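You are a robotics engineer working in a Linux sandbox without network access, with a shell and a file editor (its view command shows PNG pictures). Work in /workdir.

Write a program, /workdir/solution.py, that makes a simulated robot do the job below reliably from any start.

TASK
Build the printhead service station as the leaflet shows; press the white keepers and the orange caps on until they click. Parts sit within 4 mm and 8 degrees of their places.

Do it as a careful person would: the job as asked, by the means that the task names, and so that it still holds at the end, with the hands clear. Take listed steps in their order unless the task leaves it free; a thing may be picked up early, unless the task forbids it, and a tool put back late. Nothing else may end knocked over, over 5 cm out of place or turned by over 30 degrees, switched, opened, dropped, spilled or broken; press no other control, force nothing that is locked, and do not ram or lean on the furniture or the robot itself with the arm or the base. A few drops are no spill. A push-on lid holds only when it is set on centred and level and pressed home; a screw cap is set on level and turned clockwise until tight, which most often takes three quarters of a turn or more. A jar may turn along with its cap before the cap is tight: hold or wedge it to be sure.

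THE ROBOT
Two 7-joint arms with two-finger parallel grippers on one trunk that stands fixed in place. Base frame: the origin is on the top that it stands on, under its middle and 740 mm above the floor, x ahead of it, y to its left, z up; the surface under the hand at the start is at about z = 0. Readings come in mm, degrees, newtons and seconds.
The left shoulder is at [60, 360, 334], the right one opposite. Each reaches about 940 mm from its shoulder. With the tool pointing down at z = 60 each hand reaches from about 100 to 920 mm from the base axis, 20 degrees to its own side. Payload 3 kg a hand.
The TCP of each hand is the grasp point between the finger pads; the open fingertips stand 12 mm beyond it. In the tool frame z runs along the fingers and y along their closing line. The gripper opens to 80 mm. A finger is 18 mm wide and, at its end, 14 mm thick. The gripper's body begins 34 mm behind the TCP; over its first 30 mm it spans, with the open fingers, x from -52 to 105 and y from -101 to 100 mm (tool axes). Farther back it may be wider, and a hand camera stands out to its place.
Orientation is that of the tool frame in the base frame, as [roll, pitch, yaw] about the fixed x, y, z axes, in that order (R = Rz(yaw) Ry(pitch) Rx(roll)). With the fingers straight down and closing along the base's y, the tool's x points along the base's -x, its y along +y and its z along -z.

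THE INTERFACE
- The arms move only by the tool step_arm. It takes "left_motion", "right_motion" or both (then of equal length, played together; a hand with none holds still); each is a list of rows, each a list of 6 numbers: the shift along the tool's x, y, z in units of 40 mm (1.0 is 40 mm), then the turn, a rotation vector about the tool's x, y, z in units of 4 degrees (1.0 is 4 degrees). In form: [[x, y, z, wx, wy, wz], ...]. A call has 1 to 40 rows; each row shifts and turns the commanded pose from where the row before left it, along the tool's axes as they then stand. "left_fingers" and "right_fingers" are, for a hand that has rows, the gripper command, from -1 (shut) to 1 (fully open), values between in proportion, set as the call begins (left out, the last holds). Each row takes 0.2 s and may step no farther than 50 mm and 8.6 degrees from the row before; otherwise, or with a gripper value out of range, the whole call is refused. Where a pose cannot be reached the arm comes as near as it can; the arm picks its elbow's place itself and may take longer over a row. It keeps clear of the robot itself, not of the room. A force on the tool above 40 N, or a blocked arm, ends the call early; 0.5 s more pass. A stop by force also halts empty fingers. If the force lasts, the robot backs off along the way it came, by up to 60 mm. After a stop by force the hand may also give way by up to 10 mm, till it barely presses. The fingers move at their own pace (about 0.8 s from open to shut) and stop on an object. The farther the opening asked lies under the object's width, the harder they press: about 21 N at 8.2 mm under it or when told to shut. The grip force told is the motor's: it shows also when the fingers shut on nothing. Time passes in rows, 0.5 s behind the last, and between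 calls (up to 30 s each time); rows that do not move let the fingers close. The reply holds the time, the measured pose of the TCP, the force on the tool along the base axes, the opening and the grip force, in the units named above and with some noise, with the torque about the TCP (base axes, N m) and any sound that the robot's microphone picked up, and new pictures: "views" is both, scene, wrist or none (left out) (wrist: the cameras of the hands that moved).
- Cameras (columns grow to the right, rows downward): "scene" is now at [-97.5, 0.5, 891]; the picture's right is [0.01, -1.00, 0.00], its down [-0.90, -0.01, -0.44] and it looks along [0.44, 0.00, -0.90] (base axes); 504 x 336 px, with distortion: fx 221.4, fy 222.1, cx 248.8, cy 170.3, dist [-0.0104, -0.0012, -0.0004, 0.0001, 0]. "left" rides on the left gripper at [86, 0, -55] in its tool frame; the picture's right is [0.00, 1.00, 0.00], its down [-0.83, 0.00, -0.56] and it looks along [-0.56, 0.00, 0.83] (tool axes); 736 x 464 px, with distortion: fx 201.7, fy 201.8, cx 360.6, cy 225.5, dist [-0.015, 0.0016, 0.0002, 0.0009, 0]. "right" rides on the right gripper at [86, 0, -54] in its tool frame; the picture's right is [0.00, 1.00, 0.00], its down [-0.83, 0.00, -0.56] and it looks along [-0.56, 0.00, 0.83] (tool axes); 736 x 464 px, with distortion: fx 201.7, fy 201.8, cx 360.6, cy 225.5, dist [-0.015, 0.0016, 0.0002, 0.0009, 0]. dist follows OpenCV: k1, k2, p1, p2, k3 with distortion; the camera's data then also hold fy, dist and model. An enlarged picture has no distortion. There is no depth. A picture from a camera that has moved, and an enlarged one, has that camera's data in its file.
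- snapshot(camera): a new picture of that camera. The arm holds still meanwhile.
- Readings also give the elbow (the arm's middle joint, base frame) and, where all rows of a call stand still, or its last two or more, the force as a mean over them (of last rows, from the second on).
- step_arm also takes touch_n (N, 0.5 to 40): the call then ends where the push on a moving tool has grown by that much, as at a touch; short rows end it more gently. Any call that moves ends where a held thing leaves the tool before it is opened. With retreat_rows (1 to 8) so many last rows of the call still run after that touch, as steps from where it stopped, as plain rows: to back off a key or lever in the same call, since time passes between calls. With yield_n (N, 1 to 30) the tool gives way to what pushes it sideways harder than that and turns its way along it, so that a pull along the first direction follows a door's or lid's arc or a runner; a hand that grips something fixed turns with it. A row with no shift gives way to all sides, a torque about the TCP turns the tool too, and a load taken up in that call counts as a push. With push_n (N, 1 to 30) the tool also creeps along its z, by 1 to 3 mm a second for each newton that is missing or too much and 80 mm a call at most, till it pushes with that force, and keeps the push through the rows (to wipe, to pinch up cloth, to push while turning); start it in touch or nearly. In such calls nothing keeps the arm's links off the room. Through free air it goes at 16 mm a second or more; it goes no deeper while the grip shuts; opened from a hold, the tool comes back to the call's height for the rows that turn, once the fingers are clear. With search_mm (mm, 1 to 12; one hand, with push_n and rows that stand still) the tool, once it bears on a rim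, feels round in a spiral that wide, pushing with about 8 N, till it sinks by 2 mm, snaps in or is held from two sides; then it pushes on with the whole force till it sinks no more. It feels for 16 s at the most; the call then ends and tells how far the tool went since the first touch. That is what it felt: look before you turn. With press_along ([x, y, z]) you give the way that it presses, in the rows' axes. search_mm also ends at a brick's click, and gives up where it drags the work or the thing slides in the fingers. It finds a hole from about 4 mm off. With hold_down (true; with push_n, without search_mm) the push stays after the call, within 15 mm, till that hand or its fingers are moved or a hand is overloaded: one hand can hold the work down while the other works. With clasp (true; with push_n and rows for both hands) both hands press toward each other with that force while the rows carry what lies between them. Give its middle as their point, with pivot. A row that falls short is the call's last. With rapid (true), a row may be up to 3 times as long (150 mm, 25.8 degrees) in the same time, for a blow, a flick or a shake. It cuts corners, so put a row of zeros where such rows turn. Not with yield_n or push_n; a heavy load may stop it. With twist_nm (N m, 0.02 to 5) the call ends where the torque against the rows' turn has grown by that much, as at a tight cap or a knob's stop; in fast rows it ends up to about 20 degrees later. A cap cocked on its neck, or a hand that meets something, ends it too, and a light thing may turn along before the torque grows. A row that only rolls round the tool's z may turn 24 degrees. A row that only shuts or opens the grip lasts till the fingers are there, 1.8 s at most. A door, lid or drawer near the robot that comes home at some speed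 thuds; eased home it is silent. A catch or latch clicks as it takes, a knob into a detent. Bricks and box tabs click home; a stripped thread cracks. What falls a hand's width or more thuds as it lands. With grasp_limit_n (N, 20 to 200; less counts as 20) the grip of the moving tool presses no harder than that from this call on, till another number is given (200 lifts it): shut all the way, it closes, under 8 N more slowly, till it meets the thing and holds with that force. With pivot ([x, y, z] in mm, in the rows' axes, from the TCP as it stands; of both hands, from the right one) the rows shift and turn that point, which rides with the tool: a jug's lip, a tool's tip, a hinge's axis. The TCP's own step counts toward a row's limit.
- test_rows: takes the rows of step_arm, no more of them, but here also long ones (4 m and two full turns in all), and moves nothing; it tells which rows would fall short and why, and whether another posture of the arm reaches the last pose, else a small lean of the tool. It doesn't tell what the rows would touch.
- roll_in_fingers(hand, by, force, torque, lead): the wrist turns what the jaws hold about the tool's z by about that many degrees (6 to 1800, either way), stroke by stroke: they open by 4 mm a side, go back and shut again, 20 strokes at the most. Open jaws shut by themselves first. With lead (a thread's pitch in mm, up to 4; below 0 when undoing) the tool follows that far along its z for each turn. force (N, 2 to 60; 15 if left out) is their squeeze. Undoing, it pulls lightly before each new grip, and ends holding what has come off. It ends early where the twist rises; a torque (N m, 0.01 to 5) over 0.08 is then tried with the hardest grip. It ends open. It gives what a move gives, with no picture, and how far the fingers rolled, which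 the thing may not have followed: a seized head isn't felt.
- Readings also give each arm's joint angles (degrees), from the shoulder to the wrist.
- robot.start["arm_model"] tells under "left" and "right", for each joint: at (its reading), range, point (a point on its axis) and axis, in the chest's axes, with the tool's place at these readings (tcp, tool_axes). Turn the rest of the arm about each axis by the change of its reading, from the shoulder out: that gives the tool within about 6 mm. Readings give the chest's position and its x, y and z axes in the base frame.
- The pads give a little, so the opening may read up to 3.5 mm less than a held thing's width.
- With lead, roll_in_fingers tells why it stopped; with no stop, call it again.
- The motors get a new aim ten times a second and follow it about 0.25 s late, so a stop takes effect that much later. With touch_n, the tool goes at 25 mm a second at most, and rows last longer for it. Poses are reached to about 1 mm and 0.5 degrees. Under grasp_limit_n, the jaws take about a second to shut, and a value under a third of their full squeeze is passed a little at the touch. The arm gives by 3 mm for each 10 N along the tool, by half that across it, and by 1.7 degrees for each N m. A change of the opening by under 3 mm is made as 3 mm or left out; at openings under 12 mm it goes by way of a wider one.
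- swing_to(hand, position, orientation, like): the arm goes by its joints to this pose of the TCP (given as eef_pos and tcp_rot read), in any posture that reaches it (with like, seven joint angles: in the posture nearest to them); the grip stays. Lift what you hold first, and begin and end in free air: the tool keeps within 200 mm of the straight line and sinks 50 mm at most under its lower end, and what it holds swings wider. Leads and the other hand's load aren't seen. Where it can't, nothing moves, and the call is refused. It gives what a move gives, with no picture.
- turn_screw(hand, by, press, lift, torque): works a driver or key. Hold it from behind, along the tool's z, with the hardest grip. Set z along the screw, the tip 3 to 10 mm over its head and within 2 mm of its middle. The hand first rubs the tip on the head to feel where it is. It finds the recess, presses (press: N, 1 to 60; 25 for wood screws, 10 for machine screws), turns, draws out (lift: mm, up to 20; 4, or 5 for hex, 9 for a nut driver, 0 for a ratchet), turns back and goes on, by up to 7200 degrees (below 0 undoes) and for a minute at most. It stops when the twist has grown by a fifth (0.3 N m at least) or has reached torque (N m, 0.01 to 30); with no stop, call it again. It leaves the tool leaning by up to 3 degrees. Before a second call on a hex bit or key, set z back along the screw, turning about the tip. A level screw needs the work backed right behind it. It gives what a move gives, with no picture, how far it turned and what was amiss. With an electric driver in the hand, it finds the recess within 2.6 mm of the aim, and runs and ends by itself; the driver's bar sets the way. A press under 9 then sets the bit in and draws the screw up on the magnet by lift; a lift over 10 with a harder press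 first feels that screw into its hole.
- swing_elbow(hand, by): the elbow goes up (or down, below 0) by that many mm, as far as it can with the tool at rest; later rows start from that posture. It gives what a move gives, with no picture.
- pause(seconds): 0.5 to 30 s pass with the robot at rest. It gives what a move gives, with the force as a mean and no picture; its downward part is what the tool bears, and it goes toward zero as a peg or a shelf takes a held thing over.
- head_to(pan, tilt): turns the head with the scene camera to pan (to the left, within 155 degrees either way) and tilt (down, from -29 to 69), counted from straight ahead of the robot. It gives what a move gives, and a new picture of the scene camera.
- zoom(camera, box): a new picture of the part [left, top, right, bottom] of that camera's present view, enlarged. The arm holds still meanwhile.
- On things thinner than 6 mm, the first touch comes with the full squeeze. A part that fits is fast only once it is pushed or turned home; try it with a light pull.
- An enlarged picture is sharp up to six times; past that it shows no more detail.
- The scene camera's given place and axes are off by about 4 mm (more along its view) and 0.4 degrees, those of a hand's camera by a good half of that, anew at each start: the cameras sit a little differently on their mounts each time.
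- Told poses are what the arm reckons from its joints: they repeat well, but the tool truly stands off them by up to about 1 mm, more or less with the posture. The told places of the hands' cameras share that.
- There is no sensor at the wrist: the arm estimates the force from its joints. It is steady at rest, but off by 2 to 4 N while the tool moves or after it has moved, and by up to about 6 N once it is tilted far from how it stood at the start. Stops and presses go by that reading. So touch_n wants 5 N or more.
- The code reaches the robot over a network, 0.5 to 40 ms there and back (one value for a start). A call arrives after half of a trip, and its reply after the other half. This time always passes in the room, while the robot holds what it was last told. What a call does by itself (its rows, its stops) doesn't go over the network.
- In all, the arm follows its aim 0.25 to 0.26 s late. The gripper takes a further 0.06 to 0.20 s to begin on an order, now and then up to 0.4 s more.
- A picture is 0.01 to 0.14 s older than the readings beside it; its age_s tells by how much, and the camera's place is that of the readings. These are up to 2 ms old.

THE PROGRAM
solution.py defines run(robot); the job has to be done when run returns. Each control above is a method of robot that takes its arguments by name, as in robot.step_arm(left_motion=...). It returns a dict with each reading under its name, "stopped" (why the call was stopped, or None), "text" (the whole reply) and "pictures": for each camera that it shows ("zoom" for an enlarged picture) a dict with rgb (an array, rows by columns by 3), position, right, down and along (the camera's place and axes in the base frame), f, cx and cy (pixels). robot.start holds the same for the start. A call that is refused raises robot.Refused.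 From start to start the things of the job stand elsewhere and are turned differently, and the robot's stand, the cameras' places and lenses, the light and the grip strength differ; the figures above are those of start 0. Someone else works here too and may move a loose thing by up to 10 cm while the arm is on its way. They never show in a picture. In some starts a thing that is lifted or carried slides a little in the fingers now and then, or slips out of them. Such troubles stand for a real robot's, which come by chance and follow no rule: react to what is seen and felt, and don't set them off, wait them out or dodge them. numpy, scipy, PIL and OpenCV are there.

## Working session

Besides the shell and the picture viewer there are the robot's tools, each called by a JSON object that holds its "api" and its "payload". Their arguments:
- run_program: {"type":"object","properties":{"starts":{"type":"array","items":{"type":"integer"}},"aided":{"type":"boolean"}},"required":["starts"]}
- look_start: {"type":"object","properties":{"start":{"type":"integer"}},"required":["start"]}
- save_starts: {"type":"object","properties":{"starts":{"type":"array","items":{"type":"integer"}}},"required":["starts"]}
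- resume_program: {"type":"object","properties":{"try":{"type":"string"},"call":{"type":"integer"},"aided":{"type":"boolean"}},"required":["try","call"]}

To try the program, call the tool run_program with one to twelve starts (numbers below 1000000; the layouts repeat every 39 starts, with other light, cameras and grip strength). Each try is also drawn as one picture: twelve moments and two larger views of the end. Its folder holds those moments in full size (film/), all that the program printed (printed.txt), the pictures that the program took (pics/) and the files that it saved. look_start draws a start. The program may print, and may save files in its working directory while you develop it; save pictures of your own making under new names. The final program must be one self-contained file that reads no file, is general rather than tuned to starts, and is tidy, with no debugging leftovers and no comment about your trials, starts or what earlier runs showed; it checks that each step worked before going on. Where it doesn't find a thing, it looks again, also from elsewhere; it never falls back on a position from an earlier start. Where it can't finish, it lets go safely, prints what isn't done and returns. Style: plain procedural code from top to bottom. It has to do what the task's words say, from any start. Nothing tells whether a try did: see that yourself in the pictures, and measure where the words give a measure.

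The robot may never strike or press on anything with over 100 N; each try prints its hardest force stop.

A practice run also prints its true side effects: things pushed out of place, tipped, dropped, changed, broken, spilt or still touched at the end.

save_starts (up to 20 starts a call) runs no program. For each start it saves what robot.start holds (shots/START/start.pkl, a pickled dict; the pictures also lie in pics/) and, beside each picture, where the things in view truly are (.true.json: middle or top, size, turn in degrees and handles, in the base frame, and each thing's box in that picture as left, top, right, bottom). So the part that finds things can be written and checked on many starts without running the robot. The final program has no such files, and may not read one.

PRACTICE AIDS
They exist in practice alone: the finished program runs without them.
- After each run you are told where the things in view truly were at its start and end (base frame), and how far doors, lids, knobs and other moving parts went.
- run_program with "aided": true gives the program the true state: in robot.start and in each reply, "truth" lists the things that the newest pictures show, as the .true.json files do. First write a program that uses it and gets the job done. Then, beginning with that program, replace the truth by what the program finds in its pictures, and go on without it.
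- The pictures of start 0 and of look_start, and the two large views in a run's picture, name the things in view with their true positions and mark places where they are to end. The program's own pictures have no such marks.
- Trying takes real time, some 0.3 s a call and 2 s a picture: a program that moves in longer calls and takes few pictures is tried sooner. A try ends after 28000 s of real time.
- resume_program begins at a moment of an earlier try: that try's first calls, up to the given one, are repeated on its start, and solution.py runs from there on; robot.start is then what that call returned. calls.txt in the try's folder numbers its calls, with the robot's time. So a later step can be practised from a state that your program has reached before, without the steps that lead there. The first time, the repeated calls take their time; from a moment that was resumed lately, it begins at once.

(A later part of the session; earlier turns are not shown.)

{"api": "run_program", "payload": {"starts": [13,1,25], "aided": true}}

```text
start 13: the program crashed; ended at 22 s after 22 calls; force stops 0; side effects: none; picture: runs/013_start13/film.png
truly, at the start (base frame, mm): station chassis middle [313.0, -8.0, 21.0], turned -90.0 degrees; waste ink pad middle [322.0, 251.0, 14.0], turned 3.0 degrees; spittoon hood middle [160.0, 193.0, 17.0], turned -149.0 degrees; nozzle wiper middle [295.0, 360.0, 16.0], turned -107.0 degrees; nozzle wiper middle [434.0, -6.0, 16.0], turned 101.0 degrees; sled spring middle [131.0, -52.0, 10.0], turned 25.0 degrees; cap sled middle [458.0, -181.0, 6.0], turned -118.0 degrees; post keeper middle [185.0, -195.0, 7.0], turned 158.0 degrees; post keeper middle [338.0, -306.0, 7.0], turned 109.0 degrees; nozzle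 cap middle [386.0, -5.0, 7.0], turned 56.0 degrees; nozzle cap middle [231.0, 0.0, 7.0], turned -121.0 degrees; nozzle cap middle [330.0, -208.0, 7.0], turned -175.0 degrees; nozzle cap middle [442.0, -94.0, 7.0], turned -87.0 degrees; leaflet middle [610.0, -25.0, 133.0], turned -90.0 degrees; pack of surface wipes middle [601.0, 395.0, 27.0], turned -83.0 degrees
truly, at the end (base frame, mm): station chassis middle [313.0, -8.0, 21.0], turned -90.0 degrees; waste ink pad middle [322.0, 251.0, 14.0], turned 3.0 degrees; spittoon hood middle [160.0, 193.0, 17.0], turned -149.0 degrees; nozzle wiper middle [295.0, 360.0, 16.0], turned -107.0 degrees; nozzle wiper middle [434.0, -6.0, 16.0], turned 101.0 degrees; sled spring middle [131.0, -52.0, 10.0], turned 25.0 degrees; cap sled middle [458.0, -181.0, 6.0], turned -118.0 degrees; post keeper middle [185.0, -195.0, 7.0], turned 158.0 degrees; post keeper middle [338.0, -306.0, 7.0], turned 109.0 degrees; nozzle cap middle [386.0, -5.0, 7.0], turned 56.0 degrees; nozzle cap middle [231.0, 0.0, 7.0], turned -121.0 degrees; nozzle cap middle [330.0, -208.0, 7.0], turned -175.0 degrees; nozzle cap middle [442.0, -94.0, 7.0], turned -87.0 degrees; leaflet middle [610.0, -25.0, 133.0], turned -90.0 degrees
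Traceback (most recent call last):
  File "solution.py", line 1543, in run
    _run(robot); note('END')
    ~~~~^^^^^^^
  File "solution.py", line 1507, in run
    work_on(world, kind, seat)
    ~~~~~~~^^^^^^^^^^^^^^^^^^^
  File "solution.py", line 1472, in work_on
    parts = sorted(loose_of(world, kind), key=lambda thing: (-is_perched(thing), -thing["doubt"] // WIDE_LOOK, -thing["pose"][2, 2].round(), thing["doubt"]))
  File "solution.py", line 1472, in <lambda>
    parts = sorted(loose_of(world, kind), key=lambda thing: (-is_perched(thing), -thing["doubt"] // WIDE_LOOK, -thing["pose"][2, 2].round(), thing["doubt"]))
                                                             ^^^^^^^^^^^^^^^^^^
TypeError: The numpy boolean negative, the `-` operator, is not supported, use the `~` operator or the logical_not function instead.

start 1: the program crashed; ended at 23 s after 23 calls; force stops 0; side effects: none; picture: runs/013_start1/film.png
truly, at the start (base frame, mm): station chassis middle [190.0, 44.0, 21.0], turned 88.0 degrees; waste ink pad middle [410.0, 293.0, 14.0], turned -33.0 degrees; spittoon hood middle [292.0, 493.0, 17.0], turned 147.0 degrees; nozzle wiper middle [304.0, 151.0, 16.0], turned 148.0 degrees; nozzle wiper middle [274.0, 260.0, 16.0], turned 113.0 degrees; sled spring middle [431.0, 197.0, 10.0], turned 17.0 degrees; cap sled middle [414.0, -171.0, 6.0], turned 158.0 degrees; post keeper middle [350.0, -21.0, 7.0], turned -82.0 degrees; post keeper middle [339.0, -315.0, 7.0], turned -30.0 degrees; nozzle cap middle [202.0, -199.0, 7.0], turned 84.0 degrees; nozzle cap middle [104.0, -69.0, 7.0], turned -3.0 degrees; nozzle cap middle [334.0, -77.0, 7.0], turned -26.0 degrees; nozzle cap middle [375.0, 30.0, 7.0], turned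 -85.0 degrees; leaflet middle [610.0, 125.0, 133.0], turned -90.0 degrees; pack of surface wipes middle [601.0, 545.0, 27.0], turned -83.0 degrees
truly, at the end (base frame, mm): station chassis middle [190.0, 44.0, 21.0], turned 88.0 degrees; waste ink pad middle [410.0, 293.0, 14.0], turned -33.0 degrees; spittoon hood middle [292.0, 493.0, 17.0], turned 147.0 degrees; nozzle wiper middle [304.0, 151.0, 16.0], turned 148.0 degrees; nozzle wiper middle [274.0, 260.0, 16.0], turned 113.0 degrees; sled spring middle [276.0, -93.0, 10.0], turned 34.0 degrees; sled spring middle [431.0, 197.0, 10.0], turned 17.0 degrees; cap sled middle [414.0, -171.0, 6.0], turned 158.0 degrees; post keeper middle [350.0, -21.0, 7.0], turned -82.0 degrees; post keeper middle [339.0, -315.0, 7.0], turned -30.0 degrees; nozzle cap middle [202.0, -199.0, 7.0], turned 84.0 degrees; nozzle cap middle [104.0, -69.0, 7.0], turned -3.0 degrees; nozzle cap middle [334.0, -77.0, 7.0], turned -26.0 degrees; nozzle cap middle [375.0, 30.0, 7.0], turned -85.0 degrees; leaflet middle [610.0, 125.0, 133.0], turned -90.0 degrees; sticky notes middle [601.0, -715.0, 5.0], turned -102.0 degrees
Traceback (most recent call last):
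  File "solution.py", line 1543, in run
    _run(robot); note('END')
    ~~~~^^^^^^^
  File "solution.py", line 1507, in run
    work_on(world, kind, seat)
    ~~~~~~~^^^^^^^^^^^^^^^^^^^
  File "solution.py", line 1472, in work_on
    parts = sorted(loose_of(world, kind), key=lambda thing: (-is_perched(thing), -thing["doubt"] // WIDE_LOOK, -thing["pose"][2, 2].round(), thing["doubt"]))
  File "solution.py", line 1472, in <lambda>
    parts = sorted(loose_of(world, kind), key=lambda thing: (-is_perched(thing), -thing["doubt"] // WIDE_LOOK, -thing["pose"][2, 2].round(), thing["doubt"]))
                                                             ^^^^^^^^^^^^^^^^^^
TypeError: The numpy boolean negative, the `-` operator, is not supported, use the `~` operator or the logical_not function instead.

start 25: the program crashed; ended at 23 s after 23 calls; force stops 0; side effects: none; picture: runs/013_start25/film.png
truly, at the start (base frame, mm): station chassis middle [256.0, 173.0, 21.0], turned -36.0 degrees; waste ink pad middle [364.0, -77.0, 14.0], turned 162.0 degrees; spittoon hood middle [293.0, 444.0, 17.0], turned -94.0 degrees; nozzle wiper middle [354.0, 27.0, 16.0], turned 177.0 degrees; nozzle wiper middle [275.0, -55.0, 16.0], turned 133.0 degrees; sled spring middle [474.0, -108.0, 10.0], turned -172.0 degrees; sled spring middle [465.0, 127.0, 10.0], turned -24.0 degrees; cap sled middle [452.0, -207.0, 6.0], turned -112.0 degrees; post keeper middle [457.0, -13.0, 7.0], turned -141.0 degrees; post keeper middle [366.0, -152.0, 7.0], turned -124.0 degrees; nozzle cap middle [474.0, -69.0, 7.0], turned -148.0 degrees; nozzle cap middle [150.0, 10.0, 7.0], turned -78.0 degrees; nozzle cap middle [422.0, 118.0, 7.0], turned 143.0 degrees; nozzle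 cap middle [217.0, -139.0, 7.0], turned 108.0 degrees; leaflet middle [610.0, 75.0, 133.0], turned -90.0 degrees; pack of surface wipes middle [601.0, 495.0, 27.0], turned -83.0 degrees
truly, at the end (base frame, mm): station chassis middle [256.0, 173.0, 21.0], turned -36.0 degrees; waste ink pad middle [364.0, -77.0, 14.0], turned 162.0 degrees; spittoon hood middle [293.0, 444.0, 17.0], turned -94.0 degrees; nozzle wiper middle [354.0, 27.0, 16.0], turned 177.0 degrees; nozzle wiper middle [275.0, -55.0, 16.0], turned 133.0 degrees; sled spring middle [474.0, -108.0, 10.0], turned -172.0 degrees; sled spring middle [465.0, 127.0, 10.0], turned -24.0 degrees; cap sled middle [452.0, -207.0, 6.0], turned -112.0 degrees; post keeper middle [457.0, -13.0, 7.0], turned -141.0 degrees; post keeper middle [366.0, -152.0, 7.0], turned -124.0 degrees; nozzle cap middle [474.0, -69.0, 7.0], turned -148.0 degrees; nozzle cap middle [150.0, 10.0, 7.0], turned -78.0 degrees; nozzle cap middle [422.0, 118.0, 7.0], turned 143.0 degrees; nozzle cap middle [217.0, -139.0, 7.0], turned 108.0 degrees; leaflet middle [610.0, 75.0, 133.0], turned -90.0 degrees; sticky notes middle [601.0, -765.0, 5.0], turned -102.0 degrees
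Traceback (most recent call last):
  File "solution.py", line 1543, in run
    _run(robot); note('END')
    ~~~~^^^^^^^
  File "solution.py", line 1507, in run
    work_on(world, kind, seat)
    ~~~~~~~^^^^^^^^^^^^^^^^^^^
  File "solution.py", line 1472, in work_on
    parts = sorted(loose_of(world, kind), key=lambda thing: (-is_perched(thing), -thing["doubt"] // WIDE_LOOK, -thing["pose"][2, 2].round(), thing["doubt"]))
  File "solution.py", line 1472, in <lambda>
    parts = sorted(loose_of(world, kind), key=lambda thing: (-is_perched(thing), -thing["doubt"] // WIDE_LOOK, -thing["pose"][2, 2].round(), thing["doubt"]))
                                                             ^^^^^^^^^^^^^^^^^^
TypeError: The numpy boolean negative, the `-` operator, is not supported, use the `~` operator or the logical_not function instead.
```

```bash
cd /workdir; ls; wc -l src/*; cat build.sh
```

```text
__pycache__
ba.py
ba2.py
build.sh
dev_shapes.py
devaid.py
devcollect.py
devlib.py
devtail.py
devtruth.py
fingcal.py
mont.py
ortho.py
pics
runs
shots
solution.py
src
start0
tmp
xl.py
  169 src/a_geom.py
   91 src/a_parts.py
  198 src/b_arm.py
  134 src/c_edges.py
  137 src/d_move.py
  331 src/e_find.py
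  136 src/f_plan.py
  319 src/g_job.py
 1515 total
#!/bin/bash
# build.sh [extra dev files...] -> solution.py
cd /workdir; cat src/*.py "$@" > solution.py; python3 -m py_compile solution.py
```

```bash
cd /workdir; cat src/g_job.py
```

```text
# ---------------------------------------------------------------- close looks


def corners_of(thing):
    return apply(blocks_of(thing), CUBE).reshape(-1, 3)


def look_for(world, hand, thing, margin):
    """Finds a loose part anew in a picture from where the hand is; tells whether it is there."""
    kind, old = thing["kind"], thing["pose"]
    view = sort_colours(world, look(world, hand, corners_of(thing), margin))
    twins = [middle_of(other) for other in loose_of(world, kind) if other is not thing]
    found = [seen for seen in recognise(world, [view], kind, [old])
             if seen["score"] > 0.9 and all(np.linalg.norm(middle_of(seen) - twin) > 10 for twin in twins)]
    if found:
        pose = max(found, key=lambda seen: seen["score"] - 0.3 * is_perched(seen))["pose"]
        turn = heading_of(pose[:3, :2].T @ old[:3, 0])
        if not KINDS[kind]["round"] or abs(pose[2, 2]) < 0.9:
            turn = 180 * round(turn / 180)
        thing["pose"] = pose @ spin(z=turn)
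    return bool(found)


def inspect(world, thing):
    """Settles where a part is and which way round, by a look at one of its ends; a part that is not there is struck off."""
    middle, blocks, options = middle_of(thing), obstacles(world), []
    for hand, heading, tilt in itertools.product(HANDS, range(0, 360, 30), (0, 20)):
        way = spin(z=heading)[:3, 0]
        if abs(way @ thing["pose"][:3, 2]) > 0.8 or abs(thing["pose"][2, 2]) > 0.5:
            tool = shift(*(middle + (40 + tilt) * way + [0, 0, 118 - tilt])) @ pointing_down(heading, tilt)
            cost, posture = best_stance(stances(world, hand, tool, 80, blocks, 0), posture_of(world, hand))
            if posture is not None:
                options.append((cost + 8 * (not is_parked(world, other_hand(hand))), hand, posture))
    for _, hand, posture in sorted(options, key=lambda option: option[0])[:4]:
        if park(world, other_hand(hand)) and swing(world, hand, posture):
            if not look_for(world, hand, thing, thing["doubt"]):
                break
            thing["doubt"] = CLOSE_LOOK if thing["doubt"] > CLOSE_LOOK else 0
            return
    else:
        if thing["doubt"] == CLOSE_LOOK:
            thing["doubt"] = 0
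            return
    if thing["doubt"] == CLOSE_LOOK:
        world["dismissed"].append(middle)
    world["things"] = [other for other in world["things"] if other is not thing]
    world["mishaps"] += 1


def refit_station(world, view):
    """Corrects the station's pose from a close view; tells whether it is where it was thought to be."""
    start, others = world["things"][0]["pose"], blockers(view, [thing for thing in world["things"] if thing["seat"] is None])
    pose, share = fit_shape(view, KINDS["station"]["shape"], start, [2.5, 2.5, 0.1, 0.03, 0.03, 1], others)
    note("station", step_between(start, pose), round(share, 2))
    if share > 0.5:
        place_station(world, settled("station", pose))
    return share > 0.5


def refit_grip(world, view, thing, hold):
    """Corrects how the part sits between the fingers, where it may have slid; tells whether it was seen there."""
    inside = dict(view, eye=world["mount"][hold["hand"]])
    for slide, twist in ((1.5, 2.5), (5, 10)):
        pose, share = fit_shape(inside, KINDS[thing["kind"]]["shape"], hold["grip"], [slide, 0.15, slide, 0.3, twist, 0.3],
                                [(hand_shape(view["opening"]), shift())])
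        note("grip", step_between(hold["grip"], pose), round(share, 2))
        if share > 0.5:
            hold["grip"] = pose
            break
    thing["pose"] = view["tool"] @ hold["grip"]
    return share > 0.5


def sits_in_seat(world, hand, thing):
    view = look(world, hand, corners_of(thing), 15)
    others = blockers(view, [other for other in world["things"] if other is not thing])
    pose, share = fit_shape(view, KINDS[thing["kind"]]["shape"], thing["pose"], [1.5, 1.5, 0.7, 2, 2, 0.03 if KINDS[thing["kind"]]["round"] else 2], others)
    note("seated", step_between(thing["pose"], pose), round(share, 2))
    return share > 0.35 and near(pose, thing["pose"], 3.5, 7)


# ---------------------------------------------------------------- taking, seating and putting down

# How far above its seat each part first meets its guide, and where a part is tried next (mm) if it does not go in.
LEADS = dict(pad=14.2, hood=28, spring=36.2, wiper=9.2, sled=16.2, keeper=10.2, cap=5)
OFFSETS = [(0, 0), (0.8, 0), (-0.8, 0), (0, 0.8), (0, -0.8), (1.2, 1.2), (-1.2, -1.2), (1.2, -1.2), (-1.2, 1.2)]
CLICKING = ("keeper", "cap")


def has_hold(world, hold):
    return 0.6 * hold["width"] < world["now"][hold["hand"] + "_width"] < hold["width"] + 2.5


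def rise(world, hand, height):
    """Draws the tool straight up to the height."""
    if height > world["aim"][hand][2, 3] + 1:
        glide(world, hand, shift(z=height - world["aim"][hand][2, 3]) @ world["aim"][hand], 15)


def fits_at(world, thing, hand, tool, opening):
    pieces = tool @ hand_blocks(opening)
    return block_gaps(pieces, obstacles(world, thing)).min() > -0.7 and lowest(pieces) > -0.5 and in_reach(world, hand, tool)


def take(world, thing, hold):
    """Picks the part up; tells whether the hand holds it."""
    hand, planned = hold["hand"], thing["pose"]
    if not (park(world, other_hand(hand)) and swing(world, hand, hold["posture"])):
        thing["failed"].append((hand, hold["tool"]))
        return False
    if not look_for(world, hand, thing, 15):
        thing["doubt"] = WIDE_LOOK
        return False
    tool = hold["tool"] = thing["pose"] @ inverse(hold["grip"])
    if not same_rest(thing["kind"], planned, thing["pose"], 8):
        return False
    if not fits_at(world, thing, hand, tool, hold["width"] + APPROACH_PLAY):
        thing["failed"].append((hand, tool))
        return False
    set_fingers(world, hand, hold["width"] + APPROACH_PLAY)
    if glide(world, hand, shift(z=40) @ tool) and glide(world, hand, tool, 5, touch_n=7):
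        set_fingers(world, hand, 0)
        note("took", step_between(tool, tool_of(world, hand)), hold["width"], world["now"][hand + "_width"])
        if has_hold(world, hold):
            hold["grip"] = inverse(tool_of(world, hand)) @ thing["pose"]
            hold["grip"][1, 3] -= apply(hold["grip"], [0, 0, KINDS[thing["kind"]]["size"][2] / 2])[1]
            world["held"] = thing
            rise(world, hand, tool[2, 3] + HOVER)
            return True
        set_fingers(world, hand, hold["width"] + APPROACH_PLAY)
    rise(world, hand, tool[2, 3] + HOVER)
    thing["failed"].append((hand, tool))
    thing["doubt"] = WIDE_LOOK
    return False


def let_go(world, thing, hold, play):
    hand = hold["hand"]
    thing["pose"], world["held"] = tool_of(world, hand) @ hold["grip"], None
    set_fingers(world, hand, hold["width"] + play)
    rise(world, hand, world["aim"][hand][2, 3] + HOVER)


def set_down(world, thing, hold, tool):
    """Lowers the held part to the tool pose, or until it touches, and lets go."""
    hand = hold["hand"]
    glide(world, hand, shift(z=45) @ tool)
    if has_hold(world, hold):
        glide(world, hand, tool, 4, touch_n=6)
    if has_hold(world, hold):
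        let_go(world, thing, hold, APPROACH_PLAY)
        thing.update(pose=settled(thing["kind"], thing["pose"]), failed=[])


def aim_at_seat(world, thing, hold, goal):
    """The tool pose that puts the held part in its seat, from one picture of both; None if either is amiss."""
    hand = hold["hand"]
    thing["pose"] = tool_of(world, hand) @ hold["grip"]
    view = look(world, hand, np.r_[corners_of(thing), corners_of(dict(thing, pose=world["things"][0]["pose"] @ goal))], 22)
    if not refit_grip(world, view, thing, hold):
        return None
    if not refit_station(world, view):
        world["stale"] = True
        return None
    tool = world["things"][0]["pose"] @ goal @ inverse(hold["grip"])
    return tool if fits_at(world, thing, hand, tool, hold["width"] + RELEASE_PLAY) else None


def press(world, hand, forces):
    """Presses straight down, ever harder, until something clicks; tells whether it did."""
    for force in forces:
        glide(world, hand, shift(z=-4 - 0.4 * force) @ world["aim"][hand], 1, touch_n=force)
        if "snap" in world["now"]["text"]:
            return True
    return False


def press_with_fingertips(world, hand, thing):
    tool = tool_of(world, hand)
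    top = apply(thing["pose"], [0, 0, KINDS[thing["kind"]]["size"][2]])
    tool[:3, 3] = top - 12 * tool[:3, 2]
    set_fingers(world, hand, 0)
    clicked = False
    if glide(world, hand, shift(z=12) @ tool):
        glide(world, hand, shift(z=-4) @ tool, 2, touch_n=7)
        clicked = "snap" in world["now"]["text"] or press(world, hand, (16, 26, 36))
    rise(world, hand, tool[2, 3] + HOVER)
    return clicked


def insert(world, thing, hold, goal):
    """Lowers the held part into its seat; tells whether it went in and whether it clicked on the way."""
    hand, lead = hold["hand"], LEADS[thing["kind"]]
    for _ in range(2):
        tool = aim_at_seat(world, thing, hold, goal)
        if tool is None or not glide(world, hand, shift(z=lead + 7) @ tool, 15):
            return False, False
    for x, y in OFFSETS:
        aim = shift(*world["things"][0]["pose"][:3, :2] @ [x, y]) @ tool
        if (x, y) != OFFSETS[0]:
            glide(world, hand, shift(z=max(short + 3, 0)) @ aim, 5)
        if has_hold(world, hold):
            glide(world, hand, shift(z=-5) @ aim, 2.5, touch_n=7)
        short = tool_of(world, hand)[2, 3] - tool[2, 3]
        note("down", step_between(tool, tool_of(world, hand)))
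        if not has_hold(world, hold) or short < 3:
            break
        rise(world, hand, tool[2, 3] + short + 3)
    return has_hold(world, hold) and short < 3, "snap" in world["now"]["text"]


def seat_part(world, thing, seat, hold, goal):
    """Puts the held part in its seat, presses it home if it is one that clicks, and checks it."""
    hand, clicks = hold["hand"], thing["kind"] in CLICKING
    went_in, clicked = insert(world, thing, hold, goal)
    if not went_in:
        return
    if clicks and not clicked:
        clicked = press(world, hand, (16, 24))
    let_go(world, thing, hold, RELEASE_PLAY)
    thing["pose"] = world["things"][0]["pose"] @ seat
    sits = sits_in_seat(world, hand, thing)
    if clicks and sits and not clicked:
        clicked = press_with_fingertips(world, hand, thing)
    if clicked if clicks else sits:
        thing["seat"] = seat
        join_station(world)
    else:
        thing["doubt"] = WIDE_LOOK
        world["mishaps"] += 1


def deliver(world, thing, seat, hold, release):
    """Takes the held part to its release; if that goes wrong, it is put back, or noted as fallen."""
    hand = hold["hand"]
    if has_hold(world, hold) and swing(world, hand, release["posture"]):
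        if release["goal"] is None:
            set_down(world, thing, hold, release["tool"])
        else:
            seat_part(world, thing, seat, hold, release["goal"])
    if world["held"] is thing and has_hold(world, hold):
        note("PUT BACK")
        rise(world, hand, release["tool"][2, 3] + HOVER)
        back = has_hold(world, hold) and swing(world, hand, hold["posture"])
        if has_hold(world, hold):
            set_down(world, thing, hold, hold["tool"] if back else shift(z=20 - world["aim"][hand][2, 3]) @ world["aim"][hand])
        thing["failed"].append((hand, hold["tool"]))
    if world["held"] is thing:
        note("FELL")
        thing.update(pose=resting(thing["kind"], spin(), *tool_of(world, hand)[:2, 3]), doubt=WIDE_LOOK, failed=[])
        world["held"] = None
        world["mishaps"] += 1
        rise(world, hand, 120)


# ---------------------------------------------------------------- the job


def move_part(world, thing, seat):
    """Moves the part one step nearer to its seat (or just aside, without a seat); tells whether there was a way to try."""
    plan = plan_transfer(world, thing, seat)
    note("PLAN", thing["kind"], plan and (plan[0]["hand"], plan[1]["goal"] is not None))
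    if plan and take(world, thing, plan[0]):
        deliver(world, thing, seat, *plan)
    return bool(plan)


def work_on(world, kind, seat):
    """Does whatever comes next for one step of the leaflet."""
    if world["stale"] or not loose_of(world, kind):
        note("SURVEY")
        world["stale"] = False
        survey(world)
    parts = sorted(loose_of(world, kind), key=lambda thing: (-is_perched(thing), -thing["doubt"] // WIDE_LOOK, -thing["pose"][2, 2].round(), thing["doubt"]))
    for thing in parts:
        if thing["doubt"]:
            note("INSPECT", kind, thing["doubt"])
            return inspect(world, thing)
        if move_part(world, thing, seat):
            return
    for thing in parts:
        if thing["failed"]:
            thing["failed"] = []
            return
        others = [other for other in world["things"] if other["seat"] is None and other is not thing]
        for other in sorted(others, key=lambda other: np.linalg.norm(middle_of(other) - middle_of(thing)))[:2]:
            if np.linalg.norm(middle_of(other) - middle_of(thing)) < 120 and move_part(world, other, None):
                return
    world["stale"] = True


def get_ready(world):
    """Parks both arms and calibrates their cameras."""
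    for hand, arm in world["arms"].items():
        parked = link_motions(arm, world["other posture"][other_hand(hand)])[6] @ arm["tool"]
        glide(world, hand, parked, 35, **{hand + "_fingers": 1.0})
    for hand in HANDS:
        for x, y in ((310, 430), (310, 250), (250, 100)):
            tool = shift(x, y * side_of(hand), 120) @ pointing_down(180, 25)
            if park(world, other_hand(hand)) and swing_to_pose(world, hand, tool) and calibrate_camera(world, hand):
                break


def run(robot):
    world = make_world(robot)
    get_ready(world)
    for kind, seat in STEPS:
        for _ in range(16):
            work_on(world, kind, seat)
            if any(thing["seat"] is seat for thing in world["things"]):
                break
        else:
            break
    for hand in HANDS:
        park(world, hand)
    if steps_left(world):
        print("Not done: these parts are not in place:", ", ".join(kind for kind, _ in steps_left(world)))
```

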